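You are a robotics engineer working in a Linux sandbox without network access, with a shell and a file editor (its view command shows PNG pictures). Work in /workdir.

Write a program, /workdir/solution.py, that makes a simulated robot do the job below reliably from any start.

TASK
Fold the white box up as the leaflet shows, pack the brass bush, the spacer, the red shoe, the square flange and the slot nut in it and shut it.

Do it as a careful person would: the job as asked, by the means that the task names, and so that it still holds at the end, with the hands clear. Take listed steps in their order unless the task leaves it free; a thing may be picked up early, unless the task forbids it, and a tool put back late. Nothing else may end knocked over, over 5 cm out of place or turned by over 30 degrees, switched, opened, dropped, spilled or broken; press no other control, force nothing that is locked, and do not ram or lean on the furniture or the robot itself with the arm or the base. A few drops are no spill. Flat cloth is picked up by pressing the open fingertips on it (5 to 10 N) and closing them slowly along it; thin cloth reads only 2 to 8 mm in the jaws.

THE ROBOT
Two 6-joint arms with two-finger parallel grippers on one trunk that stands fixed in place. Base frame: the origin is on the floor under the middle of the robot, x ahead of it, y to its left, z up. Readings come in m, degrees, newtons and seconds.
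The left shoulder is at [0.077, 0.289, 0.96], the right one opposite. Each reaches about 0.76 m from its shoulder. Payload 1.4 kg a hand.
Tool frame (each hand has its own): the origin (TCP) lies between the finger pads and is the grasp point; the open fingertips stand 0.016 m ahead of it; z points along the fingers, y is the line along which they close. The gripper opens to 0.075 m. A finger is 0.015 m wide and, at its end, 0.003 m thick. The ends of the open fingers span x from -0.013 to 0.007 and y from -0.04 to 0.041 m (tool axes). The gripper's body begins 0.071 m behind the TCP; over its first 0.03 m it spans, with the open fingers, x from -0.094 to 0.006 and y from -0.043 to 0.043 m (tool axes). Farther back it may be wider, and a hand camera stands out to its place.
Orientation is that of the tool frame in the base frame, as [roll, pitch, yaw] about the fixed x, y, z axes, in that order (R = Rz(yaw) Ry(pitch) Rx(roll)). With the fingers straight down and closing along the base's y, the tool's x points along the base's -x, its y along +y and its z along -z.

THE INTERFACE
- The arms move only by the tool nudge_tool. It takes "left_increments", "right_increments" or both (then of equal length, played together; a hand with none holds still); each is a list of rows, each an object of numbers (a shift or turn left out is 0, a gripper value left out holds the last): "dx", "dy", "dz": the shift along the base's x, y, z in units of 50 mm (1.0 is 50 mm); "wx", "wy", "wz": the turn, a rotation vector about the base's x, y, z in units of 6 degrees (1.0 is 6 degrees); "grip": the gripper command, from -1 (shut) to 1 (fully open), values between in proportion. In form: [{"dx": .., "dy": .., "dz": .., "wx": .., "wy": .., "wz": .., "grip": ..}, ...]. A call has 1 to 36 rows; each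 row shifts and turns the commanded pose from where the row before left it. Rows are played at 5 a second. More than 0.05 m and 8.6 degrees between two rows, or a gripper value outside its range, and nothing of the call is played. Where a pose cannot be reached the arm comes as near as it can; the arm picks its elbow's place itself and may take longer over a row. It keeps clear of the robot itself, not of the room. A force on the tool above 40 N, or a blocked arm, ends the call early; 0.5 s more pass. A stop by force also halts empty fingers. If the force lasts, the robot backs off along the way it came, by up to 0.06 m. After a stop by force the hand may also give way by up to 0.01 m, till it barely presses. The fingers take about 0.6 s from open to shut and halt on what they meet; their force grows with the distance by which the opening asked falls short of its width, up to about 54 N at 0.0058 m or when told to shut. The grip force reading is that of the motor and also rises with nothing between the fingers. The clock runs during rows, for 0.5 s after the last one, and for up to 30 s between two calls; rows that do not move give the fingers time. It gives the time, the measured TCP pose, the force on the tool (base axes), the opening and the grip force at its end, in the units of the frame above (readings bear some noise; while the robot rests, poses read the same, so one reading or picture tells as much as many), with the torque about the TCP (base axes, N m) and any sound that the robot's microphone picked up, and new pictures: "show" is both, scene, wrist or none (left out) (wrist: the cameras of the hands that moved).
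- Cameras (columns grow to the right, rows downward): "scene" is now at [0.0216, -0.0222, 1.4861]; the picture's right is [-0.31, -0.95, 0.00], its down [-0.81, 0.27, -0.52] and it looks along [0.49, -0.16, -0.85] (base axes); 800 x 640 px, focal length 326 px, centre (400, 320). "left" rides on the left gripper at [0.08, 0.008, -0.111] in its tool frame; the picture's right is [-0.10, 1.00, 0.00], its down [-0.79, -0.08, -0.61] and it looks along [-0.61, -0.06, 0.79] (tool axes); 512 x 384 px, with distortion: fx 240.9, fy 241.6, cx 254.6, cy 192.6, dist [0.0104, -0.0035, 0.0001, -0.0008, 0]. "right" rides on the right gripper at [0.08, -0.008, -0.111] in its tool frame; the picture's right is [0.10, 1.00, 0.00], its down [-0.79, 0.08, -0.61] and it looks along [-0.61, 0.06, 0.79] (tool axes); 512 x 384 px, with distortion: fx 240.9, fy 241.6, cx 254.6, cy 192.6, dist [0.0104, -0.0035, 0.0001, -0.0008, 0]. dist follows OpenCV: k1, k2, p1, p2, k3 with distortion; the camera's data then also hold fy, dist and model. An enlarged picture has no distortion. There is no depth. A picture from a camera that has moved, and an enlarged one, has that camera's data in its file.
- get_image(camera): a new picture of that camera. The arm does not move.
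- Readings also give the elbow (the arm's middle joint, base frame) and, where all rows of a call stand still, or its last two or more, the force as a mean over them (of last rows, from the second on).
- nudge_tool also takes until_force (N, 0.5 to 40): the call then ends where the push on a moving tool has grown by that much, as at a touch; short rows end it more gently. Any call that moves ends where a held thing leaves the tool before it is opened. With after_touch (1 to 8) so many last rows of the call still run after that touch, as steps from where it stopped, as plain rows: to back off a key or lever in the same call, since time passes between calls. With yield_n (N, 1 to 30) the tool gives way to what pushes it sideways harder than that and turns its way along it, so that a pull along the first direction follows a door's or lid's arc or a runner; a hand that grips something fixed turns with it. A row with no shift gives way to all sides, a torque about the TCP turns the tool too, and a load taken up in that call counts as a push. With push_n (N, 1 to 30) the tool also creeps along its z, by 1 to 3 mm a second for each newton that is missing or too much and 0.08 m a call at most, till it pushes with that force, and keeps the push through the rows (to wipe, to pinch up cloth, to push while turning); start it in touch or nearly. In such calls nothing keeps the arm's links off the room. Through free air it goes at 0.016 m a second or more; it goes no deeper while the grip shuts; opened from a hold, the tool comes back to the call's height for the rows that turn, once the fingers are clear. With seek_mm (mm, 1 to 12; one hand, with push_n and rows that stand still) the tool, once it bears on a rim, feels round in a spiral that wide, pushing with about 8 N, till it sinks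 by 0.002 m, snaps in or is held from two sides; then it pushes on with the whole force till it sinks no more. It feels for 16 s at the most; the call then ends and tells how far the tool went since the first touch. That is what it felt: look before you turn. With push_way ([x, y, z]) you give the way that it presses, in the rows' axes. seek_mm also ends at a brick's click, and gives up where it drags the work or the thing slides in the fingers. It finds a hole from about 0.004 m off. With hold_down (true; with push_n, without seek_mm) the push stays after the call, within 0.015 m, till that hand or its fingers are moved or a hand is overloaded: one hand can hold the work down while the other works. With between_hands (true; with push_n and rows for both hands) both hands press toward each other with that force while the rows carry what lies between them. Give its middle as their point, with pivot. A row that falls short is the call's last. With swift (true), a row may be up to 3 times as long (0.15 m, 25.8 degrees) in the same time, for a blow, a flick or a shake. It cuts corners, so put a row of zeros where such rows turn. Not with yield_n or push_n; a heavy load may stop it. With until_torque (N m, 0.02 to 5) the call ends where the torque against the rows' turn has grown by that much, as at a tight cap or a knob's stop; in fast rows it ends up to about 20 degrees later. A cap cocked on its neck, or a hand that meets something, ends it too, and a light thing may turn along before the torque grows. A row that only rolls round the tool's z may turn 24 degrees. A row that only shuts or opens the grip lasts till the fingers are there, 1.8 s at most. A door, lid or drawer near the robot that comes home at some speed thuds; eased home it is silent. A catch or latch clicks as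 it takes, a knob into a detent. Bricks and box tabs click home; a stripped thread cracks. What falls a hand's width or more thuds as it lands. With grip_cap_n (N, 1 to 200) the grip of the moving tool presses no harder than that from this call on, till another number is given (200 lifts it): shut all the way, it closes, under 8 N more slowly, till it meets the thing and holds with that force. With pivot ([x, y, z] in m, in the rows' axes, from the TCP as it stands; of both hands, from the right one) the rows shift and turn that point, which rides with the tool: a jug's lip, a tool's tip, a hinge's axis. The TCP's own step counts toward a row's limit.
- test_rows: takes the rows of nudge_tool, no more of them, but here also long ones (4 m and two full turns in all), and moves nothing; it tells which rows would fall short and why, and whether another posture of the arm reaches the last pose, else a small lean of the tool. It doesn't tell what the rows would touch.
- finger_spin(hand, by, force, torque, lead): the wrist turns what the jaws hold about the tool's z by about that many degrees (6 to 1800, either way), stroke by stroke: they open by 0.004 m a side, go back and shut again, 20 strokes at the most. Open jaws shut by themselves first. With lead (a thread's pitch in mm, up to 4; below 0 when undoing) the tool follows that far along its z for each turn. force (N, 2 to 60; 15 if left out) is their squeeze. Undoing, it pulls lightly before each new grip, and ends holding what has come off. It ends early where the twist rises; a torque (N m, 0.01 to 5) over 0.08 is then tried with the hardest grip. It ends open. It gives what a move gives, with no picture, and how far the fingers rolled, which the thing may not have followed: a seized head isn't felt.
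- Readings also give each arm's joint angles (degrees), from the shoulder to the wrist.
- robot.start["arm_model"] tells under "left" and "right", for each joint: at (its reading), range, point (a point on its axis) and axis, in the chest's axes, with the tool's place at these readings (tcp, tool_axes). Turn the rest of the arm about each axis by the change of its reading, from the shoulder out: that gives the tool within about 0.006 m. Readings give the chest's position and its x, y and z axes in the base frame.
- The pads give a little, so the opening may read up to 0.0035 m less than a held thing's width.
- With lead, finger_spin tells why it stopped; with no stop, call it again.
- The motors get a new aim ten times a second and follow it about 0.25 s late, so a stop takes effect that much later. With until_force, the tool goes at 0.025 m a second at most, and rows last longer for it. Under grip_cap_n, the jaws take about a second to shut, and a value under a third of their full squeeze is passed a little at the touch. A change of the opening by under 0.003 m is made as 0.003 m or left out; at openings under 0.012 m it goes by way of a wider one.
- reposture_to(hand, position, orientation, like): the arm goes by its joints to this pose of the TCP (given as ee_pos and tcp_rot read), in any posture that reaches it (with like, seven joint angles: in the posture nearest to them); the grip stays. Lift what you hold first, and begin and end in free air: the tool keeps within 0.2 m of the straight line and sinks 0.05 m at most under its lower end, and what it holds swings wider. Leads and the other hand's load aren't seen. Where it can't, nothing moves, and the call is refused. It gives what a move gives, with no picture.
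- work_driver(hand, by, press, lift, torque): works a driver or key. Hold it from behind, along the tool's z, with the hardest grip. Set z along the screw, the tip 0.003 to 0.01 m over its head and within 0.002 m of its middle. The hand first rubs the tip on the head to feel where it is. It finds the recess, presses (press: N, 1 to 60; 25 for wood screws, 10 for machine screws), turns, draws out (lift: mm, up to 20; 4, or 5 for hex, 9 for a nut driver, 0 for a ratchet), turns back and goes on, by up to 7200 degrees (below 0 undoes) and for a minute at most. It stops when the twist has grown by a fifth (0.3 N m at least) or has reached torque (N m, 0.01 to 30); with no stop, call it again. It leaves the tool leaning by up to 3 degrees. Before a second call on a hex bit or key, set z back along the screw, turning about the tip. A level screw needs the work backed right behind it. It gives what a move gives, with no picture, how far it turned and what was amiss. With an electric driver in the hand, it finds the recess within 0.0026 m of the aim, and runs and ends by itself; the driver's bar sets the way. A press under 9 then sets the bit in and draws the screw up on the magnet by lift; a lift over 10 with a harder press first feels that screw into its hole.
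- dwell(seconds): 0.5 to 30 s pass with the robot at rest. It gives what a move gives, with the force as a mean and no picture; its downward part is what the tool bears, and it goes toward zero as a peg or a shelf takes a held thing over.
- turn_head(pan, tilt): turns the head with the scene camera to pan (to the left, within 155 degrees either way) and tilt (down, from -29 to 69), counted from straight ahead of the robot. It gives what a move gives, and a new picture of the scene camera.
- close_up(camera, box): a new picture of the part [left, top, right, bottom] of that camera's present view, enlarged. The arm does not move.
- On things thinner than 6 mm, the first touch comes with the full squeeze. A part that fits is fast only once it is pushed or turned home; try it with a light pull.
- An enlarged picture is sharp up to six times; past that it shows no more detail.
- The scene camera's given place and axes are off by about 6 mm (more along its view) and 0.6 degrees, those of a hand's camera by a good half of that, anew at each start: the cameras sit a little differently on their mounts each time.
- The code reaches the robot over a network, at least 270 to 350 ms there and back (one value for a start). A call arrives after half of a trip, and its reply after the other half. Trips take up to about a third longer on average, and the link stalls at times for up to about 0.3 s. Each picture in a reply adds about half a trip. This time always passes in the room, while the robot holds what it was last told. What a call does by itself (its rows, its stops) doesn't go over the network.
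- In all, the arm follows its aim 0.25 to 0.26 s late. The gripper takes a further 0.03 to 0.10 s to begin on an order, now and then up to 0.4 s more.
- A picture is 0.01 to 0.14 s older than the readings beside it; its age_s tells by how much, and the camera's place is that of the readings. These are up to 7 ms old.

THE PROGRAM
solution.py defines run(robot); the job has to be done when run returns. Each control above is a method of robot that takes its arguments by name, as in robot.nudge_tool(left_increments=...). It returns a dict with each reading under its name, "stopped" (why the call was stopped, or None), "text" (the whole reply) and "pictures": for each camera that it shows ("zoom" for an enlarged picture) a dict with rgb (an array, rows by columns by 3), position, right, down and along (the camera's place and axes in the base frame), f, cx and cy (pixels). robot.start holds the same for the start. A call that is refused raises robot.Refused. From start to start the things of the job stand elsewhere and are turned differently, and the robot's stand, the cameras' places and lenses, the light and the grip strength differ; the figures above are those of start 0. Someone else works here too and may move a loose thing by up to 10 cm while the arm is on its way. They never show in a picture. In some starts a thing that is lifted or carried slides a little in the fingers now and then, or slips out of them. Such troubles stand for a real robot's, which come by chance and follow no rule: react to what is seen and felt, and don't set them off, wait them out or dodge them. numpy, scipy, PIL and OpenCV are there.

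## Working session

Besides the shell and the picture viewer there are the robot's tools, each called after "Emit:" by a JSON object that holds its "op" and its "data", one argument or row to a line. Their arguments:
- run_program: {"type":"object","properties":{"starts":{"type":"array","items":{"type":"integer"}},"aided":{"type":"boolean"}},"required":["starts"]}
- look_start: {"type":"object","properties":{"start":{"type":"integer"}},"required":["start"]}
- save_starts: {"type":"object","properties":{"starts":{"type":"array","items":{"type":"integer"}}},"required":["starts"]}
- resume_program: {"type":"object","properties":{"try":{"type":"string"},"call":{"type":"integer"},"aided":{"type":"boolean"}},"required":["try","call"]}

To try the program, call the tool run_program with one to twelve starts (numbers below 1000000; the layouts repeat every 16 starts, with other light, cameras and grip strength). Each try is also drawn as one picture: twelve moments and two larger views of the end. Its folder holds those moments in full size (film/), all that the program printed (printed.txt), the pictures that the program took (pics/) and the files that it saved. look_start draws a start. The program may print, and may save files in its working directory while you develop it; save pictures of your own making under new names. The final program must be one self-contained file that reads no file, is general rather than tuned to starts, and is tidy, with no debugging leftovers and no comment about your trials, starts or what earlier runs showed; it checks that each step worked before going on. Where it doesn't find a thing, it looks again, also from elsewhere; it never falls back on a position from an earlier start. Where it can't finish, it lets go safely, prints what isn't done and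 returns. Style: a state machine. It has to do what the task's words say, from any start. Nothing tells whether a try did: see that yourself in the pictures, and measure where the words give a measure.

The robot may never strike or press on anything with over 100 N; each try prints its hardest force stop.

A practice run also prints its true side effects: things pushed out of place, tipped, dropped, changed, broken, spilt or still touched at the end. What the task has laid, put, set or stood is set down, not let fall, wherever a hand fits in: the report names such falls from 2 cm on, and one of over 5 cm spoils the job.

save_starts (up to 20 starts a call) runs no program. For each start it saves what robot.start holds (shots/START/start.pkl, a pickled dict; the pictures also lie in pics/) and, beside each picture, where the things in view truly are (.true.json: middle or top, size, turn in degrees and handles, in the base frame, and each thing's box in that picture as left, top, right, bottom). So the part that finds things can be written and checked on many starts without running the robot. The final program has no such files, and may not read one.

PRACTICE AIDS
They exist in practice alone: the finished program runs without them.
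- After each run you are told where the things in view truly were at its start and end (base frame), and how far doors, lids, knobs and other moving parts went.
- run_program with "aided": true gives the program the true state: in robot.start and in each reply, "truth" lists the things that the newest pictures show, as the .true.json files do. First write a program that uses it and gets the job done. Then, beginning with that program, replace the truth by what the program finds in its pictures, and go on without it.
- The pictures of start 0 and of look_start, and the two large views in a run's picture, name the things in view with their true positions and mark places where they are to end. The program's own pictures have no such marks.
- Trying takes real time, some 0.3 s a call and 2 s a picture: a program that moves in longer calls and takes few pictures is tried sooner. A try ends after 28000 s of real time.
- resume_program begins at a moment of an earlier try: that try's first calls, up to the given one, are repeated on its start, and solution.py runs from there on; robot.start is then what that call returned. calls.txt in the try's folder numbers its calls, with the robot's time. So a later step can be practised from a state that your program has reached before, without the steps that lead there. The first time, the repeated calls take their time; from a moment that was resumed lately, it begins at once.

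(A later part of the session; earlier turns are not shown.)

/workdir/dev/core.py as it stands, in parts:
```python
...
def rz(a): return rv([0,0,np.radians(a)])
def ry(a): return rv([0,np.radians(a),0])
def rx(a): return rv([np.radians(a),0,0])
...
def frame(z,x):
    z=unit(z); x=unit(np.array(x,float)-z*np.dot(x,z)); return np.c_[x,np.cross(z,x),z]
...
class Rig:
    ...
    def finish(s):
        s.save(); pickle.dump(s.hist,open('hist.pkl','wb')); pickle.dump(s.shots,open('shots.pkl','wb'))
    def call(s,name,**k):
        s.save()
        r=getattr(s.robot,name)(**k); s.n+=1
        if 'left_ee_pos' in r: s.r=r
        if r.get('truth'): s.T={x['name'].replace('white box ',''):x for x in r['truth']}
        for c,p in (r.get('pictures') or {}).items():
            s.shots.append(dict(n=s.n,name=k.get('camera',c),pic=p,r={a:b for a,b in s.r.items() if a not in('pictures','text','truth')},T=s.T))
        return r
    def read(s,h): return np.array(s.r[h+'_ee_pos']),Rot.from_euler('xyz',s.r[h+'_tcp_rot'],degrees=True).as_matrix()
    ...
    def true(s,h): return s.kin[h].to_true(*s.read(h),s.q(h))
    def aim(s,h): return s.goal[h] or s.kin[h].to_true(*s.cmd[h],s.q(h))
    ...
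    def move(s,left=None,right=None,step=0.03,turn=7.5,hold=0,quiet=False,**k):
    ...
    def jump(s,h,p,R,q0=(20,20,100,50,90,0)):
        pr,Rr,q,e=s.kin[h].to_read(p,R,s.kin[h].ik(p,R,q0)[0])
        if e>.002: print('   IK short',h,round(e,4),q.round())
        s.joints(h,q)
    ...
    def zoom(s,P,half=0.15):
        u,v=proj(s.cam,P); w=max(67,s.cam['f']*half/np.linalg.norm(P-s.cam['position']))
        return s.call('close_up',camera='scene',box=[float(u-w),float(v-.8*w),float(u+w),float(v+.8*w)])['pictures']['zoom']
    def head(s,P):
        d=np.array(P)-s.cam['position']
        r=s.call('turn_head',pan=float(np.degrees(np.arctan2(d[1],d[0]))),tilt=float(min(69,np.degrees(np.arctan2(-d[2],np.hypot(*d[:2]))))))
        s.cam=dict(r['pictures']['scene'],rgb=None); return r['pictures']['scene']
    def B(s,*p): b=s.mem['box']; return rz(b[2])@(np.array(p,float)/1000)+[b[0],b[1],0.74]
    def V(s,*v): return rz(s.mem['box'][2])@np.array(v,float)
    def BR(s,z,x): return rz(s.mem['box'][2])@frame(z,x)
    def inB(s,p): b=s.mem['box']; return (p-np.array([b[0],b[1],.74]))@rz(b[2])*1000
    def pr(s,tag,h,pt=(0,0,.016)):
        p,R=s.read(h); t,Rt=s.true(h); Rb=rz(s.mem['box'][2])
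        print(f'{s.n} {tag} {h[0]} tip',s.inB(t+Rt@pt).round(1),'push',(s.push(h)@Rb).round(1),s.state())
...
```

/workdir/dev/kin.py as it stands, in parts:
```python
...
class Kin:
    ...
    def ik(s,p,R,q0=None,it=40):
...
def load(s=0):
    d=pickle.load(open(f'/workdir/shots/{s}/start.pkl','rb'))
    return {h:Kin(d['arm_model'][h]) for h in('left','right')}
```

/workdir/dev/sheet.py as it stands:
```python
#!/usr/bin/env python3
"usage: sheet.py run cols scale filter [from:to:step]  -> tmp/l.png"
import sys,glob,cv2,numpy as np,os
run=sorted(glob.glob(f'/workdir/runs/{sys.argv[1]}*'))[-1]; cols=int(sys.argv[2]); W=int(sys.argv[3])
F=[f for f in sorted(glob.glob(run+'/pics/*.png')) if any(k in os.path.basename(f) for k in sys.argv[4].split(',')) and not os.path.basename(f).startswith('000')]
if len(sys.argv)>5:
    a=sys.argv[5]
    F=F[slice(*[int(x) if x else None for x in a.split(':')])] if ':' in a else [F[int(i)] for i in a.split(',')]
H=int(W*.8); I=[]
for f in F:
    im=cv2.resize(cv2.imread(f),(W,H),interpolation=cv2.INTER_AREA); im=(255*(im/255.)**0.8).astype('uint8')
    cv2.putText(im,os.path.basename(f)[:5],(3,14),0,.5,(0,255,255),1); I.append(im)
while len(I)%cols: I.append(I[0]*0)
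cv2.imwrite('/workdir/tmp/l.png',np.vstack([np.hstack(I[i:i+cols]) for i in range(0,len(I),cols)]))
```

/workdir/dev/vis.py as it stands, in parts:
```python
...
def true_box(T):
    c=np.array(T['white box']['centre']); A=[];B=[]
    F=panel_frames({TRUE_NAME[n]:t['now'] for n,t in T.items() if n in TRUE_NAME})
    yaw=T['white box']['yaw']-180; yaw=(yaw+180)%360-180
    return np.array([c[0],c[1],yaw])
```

Emit:
{"op": "run_program", "data": {
  "starts": [7],
  "aided": true
}}

```text
start 7: the program ran to its end; ended at 32 s after 18 calls; force stops 0; side effects: sample box is still touched; sample box left side is still touched; picture: runs/010_start7/film.png
truly, at the start (base frame, m): white box middle [0.342, -0.155, 0.741], turned -166.0 degrees; brass bush middle [0.438, 0.231, 0.75], turned -85.0 degrees; white box inside top [0.343, -0.157, 0.743], turned -166.0 degrees; spacer middle [0.276, 0.083, 0.748], turned -139.0 degrees; red shoe middle [0.55, 0.161, 0.749], turned -103.0 degrees; square flange middle [0.328, 0.235, 0.748], turned -97.0 degrees; slot nut middle [0.357, 0.159, 0.75], turned -176.0 degrees; white box right front ear middle [0.209, -0.077, 0.741], turned to -0.0 degrees (shut 90.0, open 0.0); white box front wall middle [0.317, -0.052, 0.741], turned to -0.0 degrees (shut 90.0, open 0.0); white box wall top middle [0.311, -0.025, 0.741], turned to -0.0 degrees (shut 90.0, open 0.0); white box inner wall middle [0.304, 0.002, 0.741], turned to 0.0 degrees (shut 90.0, open 0.0); spring collet middle [0.409, 0.404, 0.762], turned 0.0 degrees; white box right side middle [0.234, -0.181, 0.741], turned to 0.0 degrees (shut 90.0, open 0.0); twist drill middle [0.509, 0.404, 0.802], turned 0.0 degrees; white box left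 front ear middle [0.425, -0.025, 0.741], turned to -0.0 degrees (shut 90.0, open 0.0); spring collet middle [0.409, 0.459, 0.762], turned 0.0 degrees
truly, at the end (base frame, m): white box middle [0.342, -0.156, 0.741], turned -167.0 degrees; brass bush middle [0.438, 0.231, 0.75], turned -85.0 degrees; white box inside top [0.342, -0.157, 0.743], turned -167.0 degrees; spacer middle [0.276, 0.083, 0.748], turned -139.0 degrees; red shoe middle [0.55, 0.161, 0.749], turned -103.0 degrees; square flange middle [0.328, 0.235, 0.748], turned -97.0 degrees; slot nut middle [0.357, 0.159, 0.75], turned -176.0 degrees; white box left side middle [0.45, -0.13, 0.742], turned to 1.1 degrees (shut 90.0, open 0.0); white box left back ear middle [0.474, -0.233, 0.742], turned to 0.0 degrees (shut 90.0, open 0.0); white box front wall middle [0.317, -0.052, 0.741], turned to 0.0 degrees (shut 90.0, open 0.0); white box right side middle [0.234, -0.181, 0.742], turned to 0.1 degrees (shut 90.0, open 0.0); white box wall top middle [0.311, -0.025, 0.742], turned to -0.0 degrees (shut 90.0, open 0.0); white box right front ear middle [0.209, -0.077, 0.742], turned to 0.0 degrees (shut 90.0, open 0.0); white box inner wall middle [0.304, 0.002, 0.742], turned to -0.0 degrees (shut 90.0, open 0.0); white box back wall middle [0.367, -0.259, 0.741], turned to 0.0 degrees (shut 90.0, open 0.0); white box left front ear middle [0.425, -0.025, 0.742], turned to 0.0 degrees (shut 90.0, open 0.0)
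truly, parts that move: white box right front ear turns from 90 (shut) to 0 (open) degrees: -0 at the start, -0 to -0 on the way, 0 at the end; white box front wall turns from 90 (shut) to 0 (open) degrees: -0 at the start, -0 to -0 on the way, 0 at the end; white box wall top turns from 90 (shut) to 0 (open) degrees: -0 at the start, -0 to -0 on the way, -0 at the end; white box inner wall turns from 90 (shut) to 0 (open) degrees: 0 at the start, 0 to 0 on the way, -0 at the end; white box right side turns from 90 (shut) to 0 (open) degrees: 0 at the start, 0 to 0.1 on the way, 0.1 at the end; white box left front ear turns from 90 (shut) to 0 (open) degrees: -0 at the start, -0 to -0 on the way, 0 at the end; white box left side turns from 90 (shut) to 0 (open) degrees: 0 at the start, 0 to 3.6 on the way, 1.1 at the end; white box left back ear turns from 90 (shut) to 0 (open) degrees: 0 at the start, 0 to 0 on the way, 0 at the end
4 hold l tip [-23.8  23.2  -2. ] push [  1.2   0.6 -13.6] box [-0.  0.  1.] 0 t0 
5 down r tip [141.5 -40.6   1. ] push [-0.4  0.4 -3.7] box [-0.  0.  1.] 0 t0 
6 in r tip [135.1 -40.3   0.9] push [-2.9  0.2 -0.9] box [-0.  0.  1.] 0 t0 
7 a4 r tip [135.  -40.8   3. ] push [-3.   0.3  0.9] box [-0.  0.  1.] 0 t0 far=2
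8 a8 r tip [135.  -41.    4.4] push [-2.8  0.2  3.7] box [-0.  0.  1.] 0 t0 far=4
9 a20 r tip [120.8 -40.7  17.6] push [-0.3  0.2 -0.3] box [-0.  0.  1.] 0 t0 far=1
10 down r tip [140.9 -39.7   0.4] push [-0.1 -0.  -0.8] box [-0.  0.  1.] 0 t0 far=1
11 in r tip [134.3 -40.2   0.5] push [-4.7  0.1 -1.2] box [-0.  0.  1.] 0 t0 far=1
12 a4 r tip [134.4 -39.7   1. ] push [-4.5 -0.3  5.1] box [-0.  0.  1.] 0 t0 far=1
13 a8 r tip [134.5 -40.5   3.9] push [-4.5 -0.1  5.8] box [-0.  0.  1.] 0 t0 far=4
14 a20 r tip [112.5 -41.8  17.8] push [-0.1  0.3  1.7] box [-0.  0.  1.] 0 t0 
15 down r tip [141.3 -40.    1.1] push [-0.3  0.1 -2.9] box [-0.  0.  1.] 0 t0 
16 in r tip [133.1 -39.8   0. ] push [-7.3 -0.1  0.4] box [-0.  0.  1.] 0 t0 
17 a4 r tip [133.3 -39.5   0.9] push [-7.1 -0.3  6. ] box [-0.  0.  1.] 0 t0 
18 a8 r tip [133.3 -39.6   2. ] push [-7.  -0.4  8.7] box [-0. -1.  1.] -1 t0 far=1
```

```bash
cd /workdir; cat > solution.py <<'E'
import sys; sys.path.insert(0,'/workdir/dev')
from vis import *
def run(robot):
    g=Rig(robot)
    try: go(g)
    finally: g.finish()
TIP=np.array([0,0,.016])
def go(g):
    for h,t in pickle.load(open('/workdir/dev/th7.pkl','rb')).items(): g.kin[h].th=t
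    g.mem['box']=np.array([0.3421,-0.155,13.6]); B=g.B; V=g.V
    g.head(B(0,0,0))
    RL=g.BR([0,-.6,-1],[-1,0,0]); RR=g.BR([0,0,-1],[-1,0,0])
    g.move(right=(B(150,-40,130),RR,-1))
    g.move(left=(B(-40,40,80),RL,-1))
    g.move(left=[(B(-40,40,10)-RL@TIP,),(B(-40,40,2)-RL@TIP,),(B(-40,40,1)-RL@TIP,None,None,[0,0,-15])],step=.02); g.pr('hold','left')
    Y=-40
    for name,R,E,grip in(('C30',g.BR([-.58,0,-1],[0,-1,0]),np.array([0,.0405,.016]),1),('D30',g.BR([-.58,0,-1],[0,-1,0]),np.array([0,.003,.016]),-1)):
        if (R@E)[2]>(R@(E*[1,-1,1]))[2]: E=E*[1,-1,1]
        N=3
        g.move(right=[(B(150,Y,60)-R@E,R,grip)])
        g.move(right=[(B(147,Y,10)-R@E,R),(B(145,Y,-1)-R@E,R)],step=.01); g.pr(name,'right',E)
        g.move(right=[(B(138,Y,0)-R@E,R,None,V(-N,0,0))],step=.01); g.pr('in','right',E)
        g.call('get_image',camera='right')
        for A in((2,4),(6,8),(12,16,20),(25,30,35,40,45)):
            g.move(right=[(B(86.5+51*np.cos(np.radians(a)),Y,49*np.sin(np.radians(a)))-R@E,R,None,V(-N,0,1.5)) for a in A],step=.004); g.pr(f'a{A[-1]}','right',E)
            if A[-1]==8: g.call('get_image',camera='right')
            if A[-1]>5 and g.T['left side']['now']<2: break
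        if g.T['left side']['now']>20: break
    else: return
    g.call('get_image',camera='right'); g.zoom(B(60,0,20),.15)
    R=g.BR([0,0,-1],[0,-1,0]); E=np.array([0,0,.016])
    g.move(right=[(B(160,Y,40),),(B(160,Y,50),R,-1)]); g.pr('rel','right')
    for x,z in((100,30),(86,30),(70,30),(60,25),(50,15)):
        g.move(right=[(B(135,Y,20)-R@E,R),(B(x,Y,z)-R@E,R,None,V(-1,0,0))],step=.01); g.pr(f'A{x},{z}','right',E)
        g.move(right=(B(140,Y,30)-R@E,R),step=.01); g.pr(f'rel','right',E)
    g.call('dwell',seconds=20); g.pr('dwell','right'); g.zoom(B(60,0,20),.15)
E
```

```text
(no output)
```

Emit:
{"op": "run_program", "data": {
  "starts": [7],
  "aided": true
}}

```text
start 7: the program ran to its end; ended at 27 s after 18 calls; force stops 0; side effects: sample box is still touched; picture: runs/011_start7/film.png
truly, at the start (base frame, m): white box middle [0.342, -0.155, 0.741], turned -166.0 degrees; brass bush middle [0.438, 0.231, 0.75], turned -85.0 degrees; white box inside top [0.343, -0.157, 0.743], turned -166.0 degrees; spacer middle [0.276, 0.083, 0.748], turned -139.0 degrees; red shoe middle [0.55, 0.161, 0.749], turned -103.0 degrees; square flange middle [0.328, 0.235, 0.748], turned -97.0 degrees; slot nut middle [0.357, 0.159, 0.75], turned -176.0 degrees; white box right front ear middle [0.209, -0.077, 0.741], turned to -0.0 degrees (shut 90.0, open 0.0); white box front wall middle [0.317, -0.052, 0.741], turned to -0.0 degrees (shut 90.0, open 0.0); white box wall top middle [0.311, -0.025, 0.741], turned to -0.0 degrees (shut 90.0, open 0.0); white box inner wall middle [0.304, 0.002, 0.741], turned to 0.0 degrees (shut 90.0, open 0.0); spring collet middle [0.409, 0.404, 0.762], turned 0.0 degrees; white box right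 side middle [0.234, -0.181, 0.741], turned to 0.0 degrees (shut 90.0, open 0.0); twist drill middle [0.509, 0.404, 0.802], turned 0.0 degrees; white box left front ear middle [0.425, -0.025, 0.741], turned to -0.0 degrees (shut 90.0, open 0.0); spring collet middle [0.409, 0.459, 0.762], turned 0.0 degrees
truly, at the end (base frame, m): white box middle [0.342, -0.155, 0.741], turned -166.0 degrees; brass bush middle [0.438, 0.231, 0.75], turned -85.0 degrees; white box inside top [0.343, -0.157, 0.743], turned -166.0 degrees; spacer middle [0.276, 0.083, 0.748], turned -139.0 degrees; red shoe middle [0.55, 0.161, 0.749], turned -103.0 degrees; square flange middle [0.328, 0.235, 0.748], turned -97.0 degrees; slot nut middle [0.357, 0.159, 0.75], turned -176.0 degrees; white box front wall middle [0.317, -0.052, 0.741], turned to 0.0 degrees (shut 90.0, open 0.0); white box right side middle [0.234, -0.181, 0.741], turned to 0.0 degrees (shut 90.0, open 0.0); white box left side middle [0.45, -0.129, 0.741], turned to 0.0 degrees (shut 90.0, open 0.0); white box right front ear middle [0.209, -0.077, 0.742], turned to 0.0 degrees (shut 90.0, open 0.0); white box wall top middle [0.311, -0.025, 0.742], turned to -0.0 degrees (shut 90.0, open 0.0); white box left back ear middle [0.475, -0.232, 0.741], turned to 0.0 degrees (shut 90.0, open 0.0); white box inner wall middle [0.304, 0.002, 0.742], turned to -0.0 degrees (shut 90.0, open 0.0); white box back wall middle [0.367, -0.259, 0.741], turned to 0.0 degrees (shut 90.0, open 0.0); white box left front ear middle [0.425, -0.025, 0.742], turned to 0.0 degrees (shut 90.0, open 0.0)
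truly, parts that move: white box right front ear turns from 90 (shut) to 0 (open) degrees: -0 at the start, -0 to -0 on the way, 0 at the end; white box front wall turns from 90 (shut) to 0 (open) degrees: -0 at the start, -0 to -0 on the way, 0 at the end; white box wall top turns from 90 (shut) to 0 (open) degrees: -0 at the start, -0 to -0 on the way, -0 at the end; white box inner wall turns from 90 (shut) to 0 (open) degrees: 0 at the start, 0 to 0 on the way, -0 at the end; white box right side turns from 90 (shut) to 0 (open) degrees: 0 at the start, 0 to 0 on the way, 0 at the end; white box left front ear turns from 90 (shut) to 0 (open) degrees: -0 at the start, -0 to -0 on the way, 0 at the end; white box left side turns from 90 (shut) to 0 (open) degrees: 0 at the start, 0 to 0 on the way, 0 at the end; white box left back ear turns from 90 (shut) to 0 (open) degrees: 0 at the start, 0 to 0 on the way, 0 at the end
e arm can: row 2 (row 2: joint 4 at its end (1 is at the shoulder); short by 0.007 m and 7.0 degrees)']
7 in r tip [148.9 -77.1  90.2] push [0. 0. 0.] box [-0.  0.  1.] 0 t0 
   IK short right 0 0.123 [ 21.  77.  32.  88.  84. -81.]
   IK short right 1 0.1245 [ 21.  76.  31.  88.  84. -81.]
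   STOP 9 None ['right hand out of reach, approached as far as the arm can: row 2 (row 2: joint 4 at its end (1 is at the shoulder); short by 0.003 m and 4.0 degrees)']
9 a4 r tip [146.5 -75.6  82.6] push [0. 0. 0.] box [-0.  0.  1.] 0 t0 
   IK short right 0 0.1266 [ 21.  76.  31.  88.  84. -81.]
   IK short right 1 0.1352 [ 21.  77.  29.  88.  84. -81.]
   STOP 10 None ['right hand out of reach, approached as far as the arm can: row 2 (row 2: joint 4 at its end (1 is at the shoulder); short by 0.003 m and 4.0 degrees)']
10 a8 r tip [147.1 -74.4  80.4] push [0. 0. 0.] box [-0.  0.  1.] 0 t0 
   IK short right 0 0.126 [ 21.  73.  29.  83.  84. -82.]
   STOP 12 None ['right hand out of reach, approached as far as the arm can: row 1 (row 1: joint 4 at its end (1 is at the shoulder); short by 0.004 m and 6.0 degrees)']
   IK short right 0 0.12 [ 21.  82.  22.  83.  84. -82.]
   IK short right 1 0.1146 [ 21.  83.  22.  83.  84. -82.]
   STOP 13 None ['right hand out of reach, approached as far as the arm can: row 1 (row 1: joint 4 at its end (1 is at the shoulder); short by 0.005 m and 4.0 degrees)']
13 D30 r tip [128.1 -41.   79. ] push [0. 0. 0.] box [-0.  0.  1.] 0 t0 
   IK short right 0 0.1194 [ 21.  83.  22.  84.  84. -82.]
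   STOP 14 None ['right hand out of reach, approached as far as the arm can: row 1 (row 1: joint 4 at its end (1 is at the shoulder); short by 0.004 m and 4.0 degrees)']
14 in r tip [125.6 -40.8  73.1] push [0. 0. 0.] box [-0.  0.  1.] 0 t0 
   IK short right 0 0.1018 [ 21.  80.  29.  83.  84. -82.]
   IK short right 1 0.1028 [ 21.  80.  29.  83.  84. -82.]
   STOP 16 None ['right hand out of reach, approached as far as the arm can: row 2 (row 2: joint 4 at its end (1 is at the shoulder); short by 0.004 m and 3.0 degrees)']
16 a4 r tip [123.5 -40.7  68. ] push [0. 0. 0.] box [-0.  0.  1.] 0 t0 
   IK short right 0 0.1158 [ 21.  82.  25.  84.  84. -82.]
   IK short right 1 0.1169 [ 21.  82.  25.  84.  84. -82.]
   STOP 17 None ['right hand out of reach, approached as far as the arm can: row 2 (row 2: joint 4 at its end (1 is at the shoulder); short by 0.004 m and 3.0 degrees)']
17 a8 r tip [121.1 -40.9  62.6] push [0. 0. 0.] box [-0.  0.  1.] 0 t0
```

```bash
cd /workdir; cat > tmp/reach.py <<'E'
import sys; sys.path.insert(0,'dev')
from vis import *
import kin
K=kin.load(7); Rb=rz(13.6); B=lambda *p:Rb@np.array(p)/1000+[.3421,-.155,.74]
for phi in(0,15,30,45):
  for lean in(-45,-30,-15,0,15,30,45):
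    o=[]
    for sx in(1,-1):
        R=Rb@ry(phi)@rx(lean)@frame([0,0,-1],[0,sx,0]); p=B(140,-40,0)-R@[0,0,.016]
        q,e=K['right'].ik(p,R,[20,20,100,50,90,0]); o.append(f'{q.round()} {e:.3f}' if e<.003 else '-')
    print(phi,lean,(Rb.T@R[:,2]).round(2),o)
E
python3 tmp/reach.py
```

```text
0 -45 [-0.   -0.71 -0.71] ['[ 30.  64.  64.  68. 133. 113.] 0.000', '[ 37.  82.  43.  77. 130. -58.] 0.000']
0 -30 [ 0.   -0.5  -0.87] ['[ 25.  56.  74.  56. 119. 103.] 0.000', '[ 34.  68.  62.  62. 118. -67.] 0.000']
0 -15 [-0.   -0.26 -0.97] ['[ 19.  52.  79.  49. 105.  95.] 0.000', '[ 29.  59.  72.  53. 104. -74.] 0.000']
0 0 [ 0.  0. -1.] ['[12. 52. 81. 47. 90. 89.] 0.000', '[ 24.  54.  78.  48.  90. -80.] 0.000']
0 15 [ 0.    0.26 -0.97] ['[ 7. 56. 79. 47. 75. 83.] 0.000', '[ 17.  52.  81.  46.  75. -86.] 0.000']
0 30 [-0.    0.5  -0.87] ['[ 2. 62. 74. 51. 61. 76.] 0.000', '[ 11.  53.  80.  48.  60. -93.] 0.000']
0 45 [ 0.    0.71 -0.71] ['[-2. 72. 64. 59. 47. 68.] 0.000', '[   6.   58.   75.   54.   46. -101.] 0.000']
15 -45 [-0.18 -0.71 -0.68] ['-', '-']
15 -30 [-0.22 -0.5  -0.84] ['-', '-']
15 -15 [-0.25 -0.26 -0.93] ['[ 18.  72.  43.  81. 104.  95.] 0.000', '[ 28.  80.  32.  86. 101. -76.] 0.000']
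15 0 [-0.26  0.   -0.97] ['[13. 71. 46. 78. 90. 89.] 0.000', '[ 23.  73.  41.  80.  88. -81.] 0.000']
15 15 [-0.25  0.26 -0.93] ['[ 7. 73. 47. 77. 77. 84.] 0.000', '[ 17.  71.  45.  78.  74. -87.] 0.000']
15 30 [-0.22  0.5  -0.84] ['[ 3. 78. 43. 80. 63. 78.] 0.000', '[ 11.  72.  46.  79.  61. -92.] 0.000']
15 45 [-0.18  0.71 -0.68] ['[-1. 87. 34. 87. 50. 71.] 0.000', '[   6.   76.   42.   84.   47. -100.] 0.000']
30 -45 [-0.35 -0.71 -0.61] ['-', '-']
30 -30 [-0.43 -0.5  -0.75] ['-', '-']
30 -15 [-0.48 -0.26 -0.84] ['-', '-']
30 0 [-0.5   0.   -0.87] ['-', '-']
30 15 [-0.48  0.26 -0.84] ['-', '-']
30 30 [-0.43  0.5  -0.75] ['-', '-']
30 45 [-0.35  0.71 -0.61] ['-', '-']
45 -45 [-0.5  -0.71 -0.5 ] ['-', '-']
45 -30 [-0.61 -0.5  -0.61] ['-', '-']
45 -15 [-0.68 -0.26 -0.68] ['-', '-']
45 0 [-0.71  0.   -0.71] ['-', '-']
45 15 [-0.68  0.26 -0.68] ['-', '-']
45 30 [-0.61  0.5  -0.61] ['-', '-']
45 45 [-0.5   0.71 -0.5 ] ['-', '-']
```

```bash
cd /workdir; cat > solution.py <<'E'
import sys; sys.path.insert(0,'/workdir/dev')
from vis import *
def run(robot):
    g=Rig(robot)
    try: go(g)
    finally: g.finish()
TIP=np.array([0,0,.016])
def go(g):
    for h,t in pickle.load(open('/workdir/dev/th7.pkl','rb')).items(): g.kin[h].th=t
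    g.mem['box']=np.array([0.3421,-0.155,13.6]); B=g.B; V=g.V
    g.head(B(0,0,0))
    RL=g.BR([0,-.6,-1],[-1,0,0]); RR=g.BR([0,0,-1],[-1,0,0])
    g.move(right=(B(150,-40,130),RR,-1))
    g.move(left=(B(-40,40,80),RL,-1))
    g.move(left=[(B(-40,40,10)-RL@TIP,),(B(-40,40,2)-RL@TIP,),(B(-40,40,1)-RL@TIP,None,None,[0,0,-15])],step=.02); g.pr('hold','left')
    Y=-40; rest=0
    for name,R,E,grip in(('A0',RR,np.array([.0065,0,.016]),-1),('A-10',g.BR([.18,0,-1],[-1,0,0]),np.array([.0065,0,.016]),-1),
          ('D15',g.BR([-.26,0,-1],[0,-1,0]),np.array([0,0,.016]),-1),('C15',g.BR([-.26,0,-1],[0,-1,0]),np.array([0,.039,.016]),1)):
        if (R@E)[2]>(R@(E*[1,-1,1]))[2]: E=E*[1,-1,1]
        N=4
        g.move(right=[(B(150,Y,60)-R@E,R,grip)])
        g.move(right=[(B(147,Y,10)-R@E,R),(B(143,Y,-1.5)-R@E,R)],step=.01)
        g.move(right=[(B(136,Y,-.5)-R@E,R,None,V(-N,0,0))],step=.01); g.pr(name,'right',E)
        o=[]
        for a in(4,7,10,13,16,20,25,30,35,40,45):
            g.move(right=[(B(86.5+50*np.cos(np.radians(a)),Y,49*np.sin(np.radians(a)))-R@E,R,None,V(-N,0,1.5))],step=.004)
            t,Rt=g.true('right'); o.append((*g.inB(t+Rt@E)[[0,2]],g.T['left side']['now']))
            if a>7 and o[-1][2]<o[-2][2]: break
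        print(' '.join('%.0f,%.1f:%.1f'%x for x in o))
        if g.T['left side']['now']>20: break
    else: return
    g.call('get_image',camera='right'); g.zoom(B(60,0,20),.15)
    R=RR; E=np.array([0.0065,0,.016])
    g.move(right=[(g.aim('right')[0]+V(.02,0,0),),(B(160,Y,50),R,-1)]); g.pr('rel','right')
    for x,z in((100,30),(86,30),(70,30),(60,25),(50,15)):
        g.move(right=[(B(140,Y,10)-R@E,R),(B(x,Y,z)-R@E,R,None,V(-1,0,0))],step=.01); g.pr(f'A{x},{z}','right',E)
        g.move(right=(B(140,Y,30)-R@E,R),step=.01); g.pr(f'rel','right',E)
    g.call('dwell',seconds=20); g.pr('dwell','right'); g.zoom(B(60,0,20),.15)
E
```

```text
(no output)
```

Emit:
{"op": "run_program", "data": {
  "starts": [7],
  "aided": true
}}

```text
start 7: the program ran to its end; ended at 65 s after 47 calls; force stops 0; side effects: sample box is still touched; picture: runs/012_start7/film.png
truly, at the start (base frame, m): white box middle [0.342, -0.155, 0.741], turned -166.0 degrees; brass bush middle [0.438, 0.231, 0.75], turned -85.0 degrees; white box inside top [0.343, -0.157, 0.743], turned -166.0 degrees; spacer middle [0.276, 0.083, 0.748], turned -139.0 degrees; red shoe middle [0.55, 0.161, 0.749], turned -103.0 degrees; square flange middle [0.328, 0.235, 0.748], turned -97.0 degrees; slot nut middle [0.357, 0.159, 0.75], turned -176.0 degrees; white box right front ear middle [0.209, -0.077, 0.741], turned to -0.0 degrees (shut 90.0, open 0.0); white box front wall middle [0.317, -0.052, 0.741], turned to -0.0 degrees (shut 90.0, open 0.0); white box wall top middle [0.311, -0.025, 0.741], turned to -0.0 degrees (shut 90.0, open 0.0); white box inner wall middle [0.304, 0.002, 0.741], turned to 0.0 degrees (shut 90.0, open 0.0); spring collet middle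 [0.409, 0.404, 0.762], turned 0.0 degrees; white box right side middle [0.234, -0.181, 0.741], turned to 0.0 degrees (shut 90.0, open 0.0); twist drill middle [0.509, 0.404, 0.802], turned 0.0 degrees; white box left front ear middle [0.425, -0.025, 0.741], turned to -0.0 degrees (shut 90.0, open 0.0); spring collet middle [0.409, 0.459, 0.762], turned 0.0 degrees
truly, at the end (base frame, m): white box middle [0.342, -0.156, 0.741], turned -167.0 degrees; brass bush middle [0.438, 0.231, 0.75], turned -85.0 degrees; white box inside top [0.342, -0.158, 0.743], turned -167.0 degrees; spacer middle [0.276, 0.083, 0.748], turned -139.0 degrees; red shoe middle [0.55, 0.161, 0.749], turned -103.0 degrees; square flange middle [0.328, 0.235, 0.748], turned -97.0 degrees; slot nut middle [0.357, 0.159, 0.75], turned -176.0 degrees; white box left side middle [0.45, -0.131, 0.742], turned to 0.7 degrees (shut 90.0, open 0.0); white box front wall middle [0.317, -0.053, 0.742], turned to 0.1 degrees (shut 90.0, open 0.0); white box left back ear middle [0.474, -0.234, 0.742], turned to 0.0 degrees (shut 90.0, open 0.0); white box right side middle [0.234, -0.182, 0.742], turned to 0.1 degrees (shut 90.0, open 0.0); white box right front ear middle [0.209, -0.078, 0.742], turned to 0.0 degrees (shut 90.0, open 0.0); white box wall top middle [0.311, -0.026, 0.742], turned to -0.0 degrees (shut 90.0, open 0.0); white box back wall middle [0.366, -0.26, 0.741], turned to 0.0 degrees (shut 90.0, open 0.0); white box inner wall middle [0.305, 0.001, 0.742], turned to -0.0 degrees (shut 90.0, open 0.0); white box left front ear middle [0.425, -0.026, 0.742], turned to 0.0 degrees (shut 90.0, open 0.0)
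truly, parts that move: white box right front ear turns from 90 (shut) to 0 (open) degrees: -0 at the start, -0 to -0 on the way, 0 at the end; white box front wall turns from 90 (shut) to 0 (open) degrees: -0 at the start, -0 to 0.1 on the way, 0.1 at the end; white box wall top turns from 90 (shut) to 0 (open) degrees: -0 at the start, -0 to -0 on the way, -0 at the end; white box inner wall turns from 90 (shut) to 0 (open) degrees: 0 at the start, 0 to 0 on the way, -0 at the end; white box right side turns from 90 (shut) to 0 (open) degrees: 0 at the start, 0 to 0.1 on the way, 0.1 at the end; white box left front ear turns from 90 (shut) to 0 (open) degrees: -0 at the start, -0 to -0 on the way, 0 at the end; white box left side turns from 90 (shut) to 0 (open) degrees: 0 at the start, 0 to 7.8 on the way, 0.7 at the end; white box left back ear turns from 90 (shut) to 0 (open) degrees: 0 at the start, 0 to 0 on the way, 0 at the end
4 hold l tip [-43.5  44.4  -1.3] push [  0.5  -2.2 -16.8] box [-0.  0.  1.] 0 t0 
7 A0 r tip [134.5 -40.1   0.7] push [-3.7  0.1 -0.6] box [-0.  0.  1.] 0 t0 
134,3.9:3.4 125,7.9:0.9 120,9.9:0.9 119,11.9:0.9 117,14.6:0.9 117,17.6:0.9 115,22.3:0.9 113,26.5:0.9 110,29.6:0.9 107,33.0:0.9 104,35.7:0.9
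21 A-10 r tip [135.  -39.9  -0.3] push [-3.8 -0.1 -0.2] box [-0. -1.  1.] 0 t0 far=1
135,2.2:2.8 135,3.1:3.5 134,5.5:6.2 134,7.8:7.8 120,11.1:0.5
   IK short right 0 0.0679 [ 21.  78.  16.  88.  86. -80.]
   STOP 27 None ['right hand out of reach, approached as far as the arm can: row 12 (row 12: joint 4 at its end (1 is at the shoulder); short by 0.006 m and 7.0 degrees)']
29 D15 r tip [135.9 -40.6   0.9] push [-4.1  0.2 -0.4] box [-0. -1.  1.] -1 t0 
136,4.0:1.4 123,7.3:0.8 118,10.2:0.8 118,13.0:0.8 117,16.3:0.8 116,19.6:0.8 114,23.3:0.8 111,27.3:0.8 109,31.2:0.8 106,34.3:0.8 103,37.8:0.8
43 C15 r tip [135.6 -40.7   0.3] push [-3.9  0.4  0.4] box [-0. -1.  1.] -1 t0 far=1
135,3.0:3.3 135,3.3:3.3 135,6.1:5.0 118,11.2:0.7
```

```bash
cd /workdir; python3 - <<'E'
s=open('solution.py').read()
a=s.index("    for name,R,E,grip"); b=s.index("        if g.T['left side']['now']>20")
s=s[:a]+'''    A10=g.BR([.18,0,-1],[-1,0,0]); E=np.array([.0065,0,.016])
    for name,R,N,A in(('A-10',A10,3,(6,15,28,42,55)),('A-10',A10,5,(6,15,28,42,55)),('A-10',A10,4,(15,35,55)),('A0',RR,4,(15,35,55)),('A-20',g.BR([.36,0,-1],[-1,0,0]),4,(15,35,55)),('A-10',A10,8,(15,35,55))):
        g.move(right=[(B(150,Y,60)-R@E,R,-1)])
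        g.move(right=[(B(147,Y,10)-R@E,R),(B(143,Y,-1.5)-R@E,R)],step=.01)
        g.move(right=[(B(136,Y,-1)-R@E,R,None,V(-N,0,0))],step=.01); g.pr(name,'right',E)
        g.move(right=[(B(86.5+49*np.cos(np.radians(a)),Y,49*np.sin(np.radians(a)))-R@E,R,None,V(-N*np.cos(np.radians(a)),0,-N*np.sin(np.radians(a)))) for a in A]); g.pr(f'{N} {A}','right',E)
'''+s[b:]
open('solution.py','w').write(s)
E
```

```text
(no output)
```

Emit:
{"op": "run_program", "data": {
  "starts": [7],
  "aided": true
}}

```text
start 7: the program ran to its end; ended at 48 s after 28 calls; force stops 0; side effects: sample box is still touched; picture: runs/013_start7/film.png
truly, at the start (base frame, m): white box middle [0.342, -0.155, 0.741], turned -166.0 degrees; brass bush middle [0.438, 0.231, 0.75], turned -85.0 degrees; white box inside top [0.343, -0.157, 0.743], turned -166.0 degrees; spacer middle [0.276, 0.083, 0.748], turned -139.0 degrees; red shoe middle [0.55, 0.161, 0.749], turned -103.0 degrees; square flange middle [0.328, 0.235, 0.748], turned -97.0 degrees; slot nut middle [0.357, 0.159, 0.75], turned -176.0 degrees; white box right front ear middle [0.209, -0.077, 0.741], turned to -0.0 degrees (shut 90.0, open 0.0); white box front wall middle [0.317, -0.052, 0.741], turned to -0.0 degrees (shut 90.0, open 0.0); white box wall top middle [0.311, -0.025, 0.741], turned to -0.0 degrees (shut 90.0, open 0.0); white box inner wall middle [0.304, 0.002, 0.741], turned to 0.0 degrees (shut 90.0, open 0.0); spring collet middle [0.409, 0.404, 0.762], turned 0.0 degrees; white box right side middle [0.234, -0.181, 0.741], turned to 0.0 degrees (shut 90.0, open 0.0); twist drill middle [0.509, 0.404, 0.802], turned 0.0 degrees; white box left front ear middle [0.425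, -0.025, 0.741], turned to -0.0 degrees (shut 90.0, open 0.0); spring collet middle [0.409, 0.459, 0.762], turned 0.0 degrees
truly, at the end (base frame, m): white box middle [0.339, -0.159, 0.741], turned -168.0 degrees; brass bush middle [0.438, 0.231, 0.75], turned -85.0 degrees; white box inside top [0.34, -0.161, 0.743], turned -168.0 degrees; spacer middle [0.276, 0.083, 0.748], turned -139.0 degrees; red shoe middle [0.55, 0.161, 0.749], turned -103.0 degrees; square flange middle [0.328, 0.235, 0.748], turned -97.0 degrees; slot nut middle [0.357, 0.159, 0.75], turned -176.0 degrees; white box left side middle [0.448, -0.136, 0.742], turned to 0.0 degrees (shut 90.0, open 0.0); white box front wall middle [0.318, -0.055, 0.742], turned to 0.0 degrees (shut 90.0, open 0.0); white box left back ear middle [0.469, -0.24, 0.742], turned to 0.0 degrees (shut 90.0, open 0.0); white box right side middle [0.231, -0.181, 0.742], turned to 0.1 degrees (shut 90.0, open 0.0); white box right front ear middle [0.209, -0.076, 0.742], turned to 0.0 degrees (shut 90.0, open 0.0); white box wall top middle [0.312, -0.027, 0.742], turned to -0.0 degrees (shut 90.0, open 0.0); white box inner wall middle [0.307, -0.001, 0.742], turned to -0.0 degrees (shut 90.0, open 0.0); white box back wall middle [0.361, -0.263, 0.741], turned to 0.0 degrees (shut 90.0, open 0.0); white box left front ear middle [0.427, -0.031, 0.742], turned to 0.0 degrees (shut 90.0, open 0.0)
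truly, parts that move: white box right front ear turns from 90 (shut) to 0 (open) degrees: -0 at the start, -0 to -0 on the way, 0 at the end; white box front wall turns from 90 (shut) to 0 (open) degrees: -0 at the start, -0 to -0 on the way, 0 at the end; white box wall top turns from 90 (shut) to 0 (open) degrees: -0 at the start, -0 to -0 on the way, -0 at the end; white box inner wall turns from 90 (shut) to 0 (open) degrees: 0 at the start, 0 to 0 on the way, -0 at the end; white box right side turns from 90 (shut) to 0 (open) degrees: 0 at the start, 0 to 0.1 on the way, 0.1 at the end; white box left front ear turns from 90 (shut) to 0 (open) degrees: -0 at the start, -0 to -0 on the way, 0 at the end; white box left side turns from 90 (shut) to 0 (open) degrees: 0 at the start, 0 to 0.9 on the way, 0 at the end; white box left back ear turns from 90 (shut) to 0 (open) degrees: 0 at the start, 0 to 0 on the way, 0 at the end
4 hold l tip [-42.6  43.6  -1.8] push [  0.6  -0.4 -14.5] box [-0.  0.  1.] 0 t0 
7 A-10 r tip [139.  -39.6   0.2] push [-3.5 -0.  -1.8] box [-0.  0.  1.] 0 t0 
8 3 (6, 15, 28, 42, 55) r tip [106.1 -40.7  37.1] push [ 0.1  0.1 -0.6] box [-0.  0.  1.] 0 t0 
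11 A-10 r tip [136.2 -39.6  -0.1] push [-4.9 -0.  -1.9] box [-0.  0.  1.] 0 t0 
12 5 (6, 15, 28, 42, 55) r tip [100.7 -41.6  35.7] push [-0.   0.2  0.6] box [-0. -1.  1.] -1 t0 
15 A-10 r tip [136.5 -40.    0.2] push [-3.7  0.1 -3.6] box [-0. -1.  1.] -1 t0 
16 4 (15, 35, 55) r tip [104.2 -41.4  36.9] push [-0.1  0.2 -0.4] box [-0. -1.  1.] -1 t0 
19 A0 r tip [135.2 -40.1   0.7] push [-4.2  0.3 -4.1] box [-0. -1.  1.] -1 t0 
20 4 (15, 35, 55) r tip [106.6 -41.6  38.2] push [-0.1  0.3 -0.6] box [-0. -1.  1.] -1 t0 far=1
23 A-20 r tip [138.9 -40.   -0.2] push [-4.4  0.  -0.7] box [-0. -1.  1.] -1 t0 far=1
24 4 (15, 35, 55) r tip [103.8 -41.3  34.7] push [-0.5  0.1  0.2] box [-2. -2.  1.] -1 t0 far=1
27 A-10 r tip [134.9 -40.7  -0.7] push [-7.5  0.3 -2.7] box [-2. -2.  1.] -1 t0 far=1
28 8 (15, 35, 55) r tip [ 95.8 -42.5  32.6] push [-0.8  0.4  2.6] box [-4. -3.  1.] -2 t0
```

```bash
cd /workdir; cat > solution.py <<'E'
import sys; sys.path.insert(0,'/workdir/dev')
from vis import *
def run(robot):
    g=Rig(robot)
    try: go(g)
    finally: g.finish()
TIP=np.array([0,0,.016])
def go(g):
    for h,t in pickle.load(open('/workdir/dev/th7.pkl','rb')).items(): g.kin[h].th=t
    g.mem['box']=np.array([0.3421,-0.155,13.6]); B=g.B; V=g.V
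    g.head(B(0,0,0))
    R=g.BR([0,0,-1],[0,-1,0])
    g.move(right=[(B(20,-40,130),R,1),(B(20,-40,10)-R@TIP,R),(B(20,-40,2)-R@TIP,R,None,[0,0,-10])]); g.pr('press','right')
    for x in(10,0,-10,-20):
        g.move(right=[(B(x,-40,2)-R@TIP,R,None,V(-3,0,-10))],step=.01); g.pr('drag','right')
    g.move(right=[(B(-20,-40,20)-R@TIP,R,-1)],step=.01)
    g.mem['box']=true_box(g.T); print(g.mem['box'])
    R=g.BR([0,.5,-1],[0,-1,0])
    g.move(right=[(B(30,-40,10)-R@TIP,R),(B(30,-40,2)-R@TIP,R,None,[0,0,-15])]); g.pr('hold','right')
    g.mem['box']=true_box(g.T); print(g.mem['box'])
    R=g.BR([.5,0,-1],[1,0,0]); E=np.array([.0065,0,.016]); Y=40
    g.jump('left',B(-160,Y,100),R,[70,30,100,30,90,-100])
    g.move(left=[(B(-160,Y,40)-R@E,R,-1),(B(-150,Y,-15)-R@E,R),(B(-134,Y,-15)-R@E,R)]); g.pr('under','left',E)
    g.call('get_image',camera='left'); g.zoom(B(-60,0,20),.15)
    for x,z in((-134,-8),(-132,-2),(-128,5),(-124,10),(-118,15),(-110,22),(-100,28),(-90,30)):
        g.move(left=[(B(x,Y,z)-R@E,R)],step=.01); g.pr(f'{x},{z}','left',E)
    R=g.BR([0,0,-1],[1,0,0])
    g.move(left=[(B(-140,Y,30)-R@E,R)],step=.01); g.pr(f'rel','left',E)
    for x,z in((-100,30),(-86,30),(-70,30),(-60,25),(-50,15)):
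        g.move(left=[(B(-135,Y,15)-R@E,R),(B(x,Y,z)-R@E,R)],step=.01); g.pr(f'A{x},{z}','left',E)
        g.move(left=(B(-145,Y,30)-R@E,R),step=.01); g.pr(f'rel','left',E)
    g.call('dwell',seconds=20); g.pr('dwell','left'); g.zoom(B(-60,0,20),.15)
E
```

```text
(no output)
```

Emit:
{"op": "run_program", "data": {
  "starts": [7],
  "aided": true
}}

```text
start 7: the program crashed; ended at 15 s after 9 calls; force stops 0; side effects: sample box is still touched; picture: runs/014_start7/film.png
truly, at the start (base frame, m): white box middle [0.342, -0.155, 0.741], turned -166.0 degrees; brass bush middle [0.438, 0.231, 0.75], turned -85.0 degrees; white box inside top [0.343, -0.157, 0.743], turned -166.0 degrees; spacer middle [0.276, 0.083, 0.748], turned -139.0 degrees; red shoe middle [0.55, 0.161, 0.749], turned -103.0 degrees; square flange middle [0.328, 0.235, 0.748], turned -97.0 degrees; slot nut middle [0.357, 0.159, 0.75], turned -176.0 degrees; white box right front ear middle [0.209, -0.077, 0.741], turned to -0.0 degrees (shut 90.0, open 0.0); white box front wall middle [0.317, -0.052, 0.741], turned to -0.0 degrees (shut 90.0, open 0.0); white box wall top middle [0.311, -0.025, 0.741], turned to -0.0 degrees (shut 90.0, open 0.0); white box inner wall middle [0.304, 0.002, 0.741], turned to 0.0 degrees (shut 90.0, open 0.0); spring collet middle [0.409, 0.404, 0.762], turned 0.0 degrees; white box right side middle [0.234, -0.181, 0.741], turned to 0.0 degrees (shut 90.0, open 0.0); twist drill middle [0.509, 0.404, 0.802], turned 0.0 degrees; white box left front ear middle [0.425, -0.025, 0.741], turned to -0.0 degrees (shut 90.0, open 0.0); spring collet middle [0.409, 0.459, 0.762], turned 0.0 degrees
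truly, at the end (base frame, m): white box middle [0.324, -0.162, 0.741], turned -165.0 degrees; brass bush middle [0.438, 0.231, 0.75], turned -85.0 degrees; white box inside top [0.324, -0.163, 0.743], turned -165.0 degrees; spacer middle [0.276, 0.083, 0.748], turned -139.0 degrees; red shoe middle [0.55, 0.161, 0.749], turned -103.0 degrees; square flange middle [0.328, 0.235, 0.748], turned -97.0 degrees; slot nut middle [0.357, 0.159, 0.75], turned -176.0 degrees; white box back wall middle [0.351, -0.265, 0.741], turned to 0.1 degrees (shut 90.0, open 0.0); white box left side middle [0.432, -0.134, 0.742], turned to 0.2 degrees (shut 90.0, open 0.0); white box left back ear middle [0.458, -0.236, 0.742], turned to 0.2 degrees (shut 90.0, open 0.0); white box right side middle [0.216, -0.19, 0.742], turned to 0.2 degrees (shut 90.0, open 0.0); white box right back ear middle [0.243, -0.292, 0.742], turned to 0.2 degrees (shut 90.0, open 0.0); white box lid middle [0.376, -0.362, 0.742], turned to -0.1 degrees (shut 90.0, open 0.0); white box front wall middle [0.297, -0.059, 0.742], turned to 0.2 degrees (shut 90.0, open 0.0); white box left lid wing middle [0.474, -0.34, 0.742], turned to 0.0 degrees (shut 90.0, open 0.0); white box left front ear middle [0.404, -0.03, 0.742], turned to -0.0 degrees (shut 90.0, open 0.0)
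truly, parts that move: white box right front ear turns from 90 (shut) to 0 (open) degrees: -0 at the start, -0 to -0 on the way, -0 at the end; white box front wall turns from 90 (shut) to 0 (open) degrees: -0 at the start, -0 to 0.2 on the way, 0.2 at the end; white box wall top turns from 90 (shut) to 0 (open) degrees: -0 at the start, -0 to -0 on the way, -0 at the end; white box inner wall turns from 90 (shut) to 0 (open) degrees: 0 at the start, 0 to 0 on the way, 0 at the end; white box right side turns from 90 (shut) to 0 (open) degrees: 0 at the start, 0 to 0.2 on the way, 0.2 at the end; white box left front ear turns from 90 (shut) to 0 (open) degrees: -0 at the start, -0 to -0 on the way, -0 at the end; white box back wall turns from 90 (shut) to 0 (open) degrees: 0 at the start, 0 to 0.1 on the way, 0.1 at the end; white box left side turns from 90 (shut) to 0 (open) degrees: 0 at the start, 0 to 0.2 on the way, 0.2 at the end
2 press r tip [ 17.9 -37.5   1.5] push [  0.5  -1.  -10.8] box [-0.  0.  1.] 0 t0 
3 drag r tip [ 12.3 -36.9   1.9] push [ -3.3  -1.1 -11. ] box [-2. -0.  1.] 0 t0 
4 drag r tip [  9.5 -36.6   2.3] push [-4.8 -0.4 -8.2] box [-2. -0.  1.] 0 t0 
5 drag r tip [  0.8 -38.    2.4] push [-5.3  0.4 -6.2] box [-11.  -2.   1.] 0 t0 
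6 drag r tip [ -8.5 -38.2   2.5] push [-5.5  0.7 -5.8] box [-20.  -1.   1.] 1 t0 
[ 0.324 -0.162 15.   ]
8 hold r tip [ 28.3 -43.7   3. ] push [  0.6   2.3 -20.7] box [0. 0. 1.] 0 t0 
[ 0.324 -0.162 15.   ]
Traceback (most recent call last):
  File "solution.py", line 5, in run
    try: go(g)
         ~~^^^
  File "solution.py", line 22, in go
    g.jump('left',B(-160,Y,100),R,[70,30,100,30,90,-100])
    ~~~~~~^^^^^^^^^^^^^^^^^^^^^^^^^^^^^^^^^^^^^^^^^^^^^^^
  File "/workdir/dev/core.py", line 93, in jump
    s.joints(h,q)
    ~~~~~~~~^^^^^
  File "/workdir/dev/core.py", line 96, in joints
    s.call('reposture_to',hand=h,position=list(map(float,p)),orientation=list(map(float,Rot.from_matrix(R).as_euler('xyz',degrees=True))),like=list(map(float,np.insert(q,2,0))))
    ~~~~~~^^^^^^^^^^^^^^^^^^^^^^^^^^^^^^^^^^^^^^^^^^^^^^^^^^^^^^^^^^^^^^^^^^^^^^^^^^^^^^^^^^^^^^^^^^^^^^^^^^^^^^^^^^^^^^^^^^^^^^^^^^^^^^^^^^^^^^^^^^^^^^^^^^^^^^^^^^^^^^^^^^^^^^^
  File "/workdir/dev/core.py", line 38, in call
    r=getattr(s.robot,name)(**k); s.n+=1
Refused: it found no way there; nothing moved
```

```bash
cd /workdir; head -14 runs/014*/printed.txt; python3 dev/sheet.py 014 3 500 zoom,right,left
```

```text
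2 press r tip [ 17.9 -37.5   1.5] push [  0.5  -1.  -10.8] box [-0.  0.  1.] 0 t0 
3 drag r tip [ 12.3 -36.9   1.9] push [ -3.3  -1.1 -11. ] box [-2. -0.  1.] 0 t0 
4 drag r tip [  9.5 -36.6   2.3] push [-4.8 -0.4 -8.2] box [-2. -0.  1.] 0 t0 
5 drag r tip [  0.8 -38.    2.4] push [-5.3  0.4 -6.2] box [-11.  -2.   1.] 0 t0 
6 drag r tip [ -8.5 -38.2   2.5] push [-5.5  0.7 -5.8] box [-20.  -1.   1.] 1 t0 
[ 0.324 -0.162 15.   ]
8 hold r tip [ 28.3 -43.7   3. ] push [  0.6   2.3 -20.7] box [0. 0. 1.] 0 t0 
[ 0.324 -0.162 15.   ]
Traceback (most recent call last):
  File "solution.py", line 5, in runTraceback (most recent call last):
  File "/workdir/dev/sheet.py", line 14, in <module>
    cv2.imwrite('/workdir/tmp/l.png',np.vstack([np.hstack(I[i:i+cols]) for i in range(0,len(I),cols)]))
                                     ~~~~~~~~~^^^^^^^^^^^^^^^^^^^^^^^^^^^^^^^^^^^^^^^^^^^^^^^^^^^^^^^^
ValueError: need at least one array to concatenate
```

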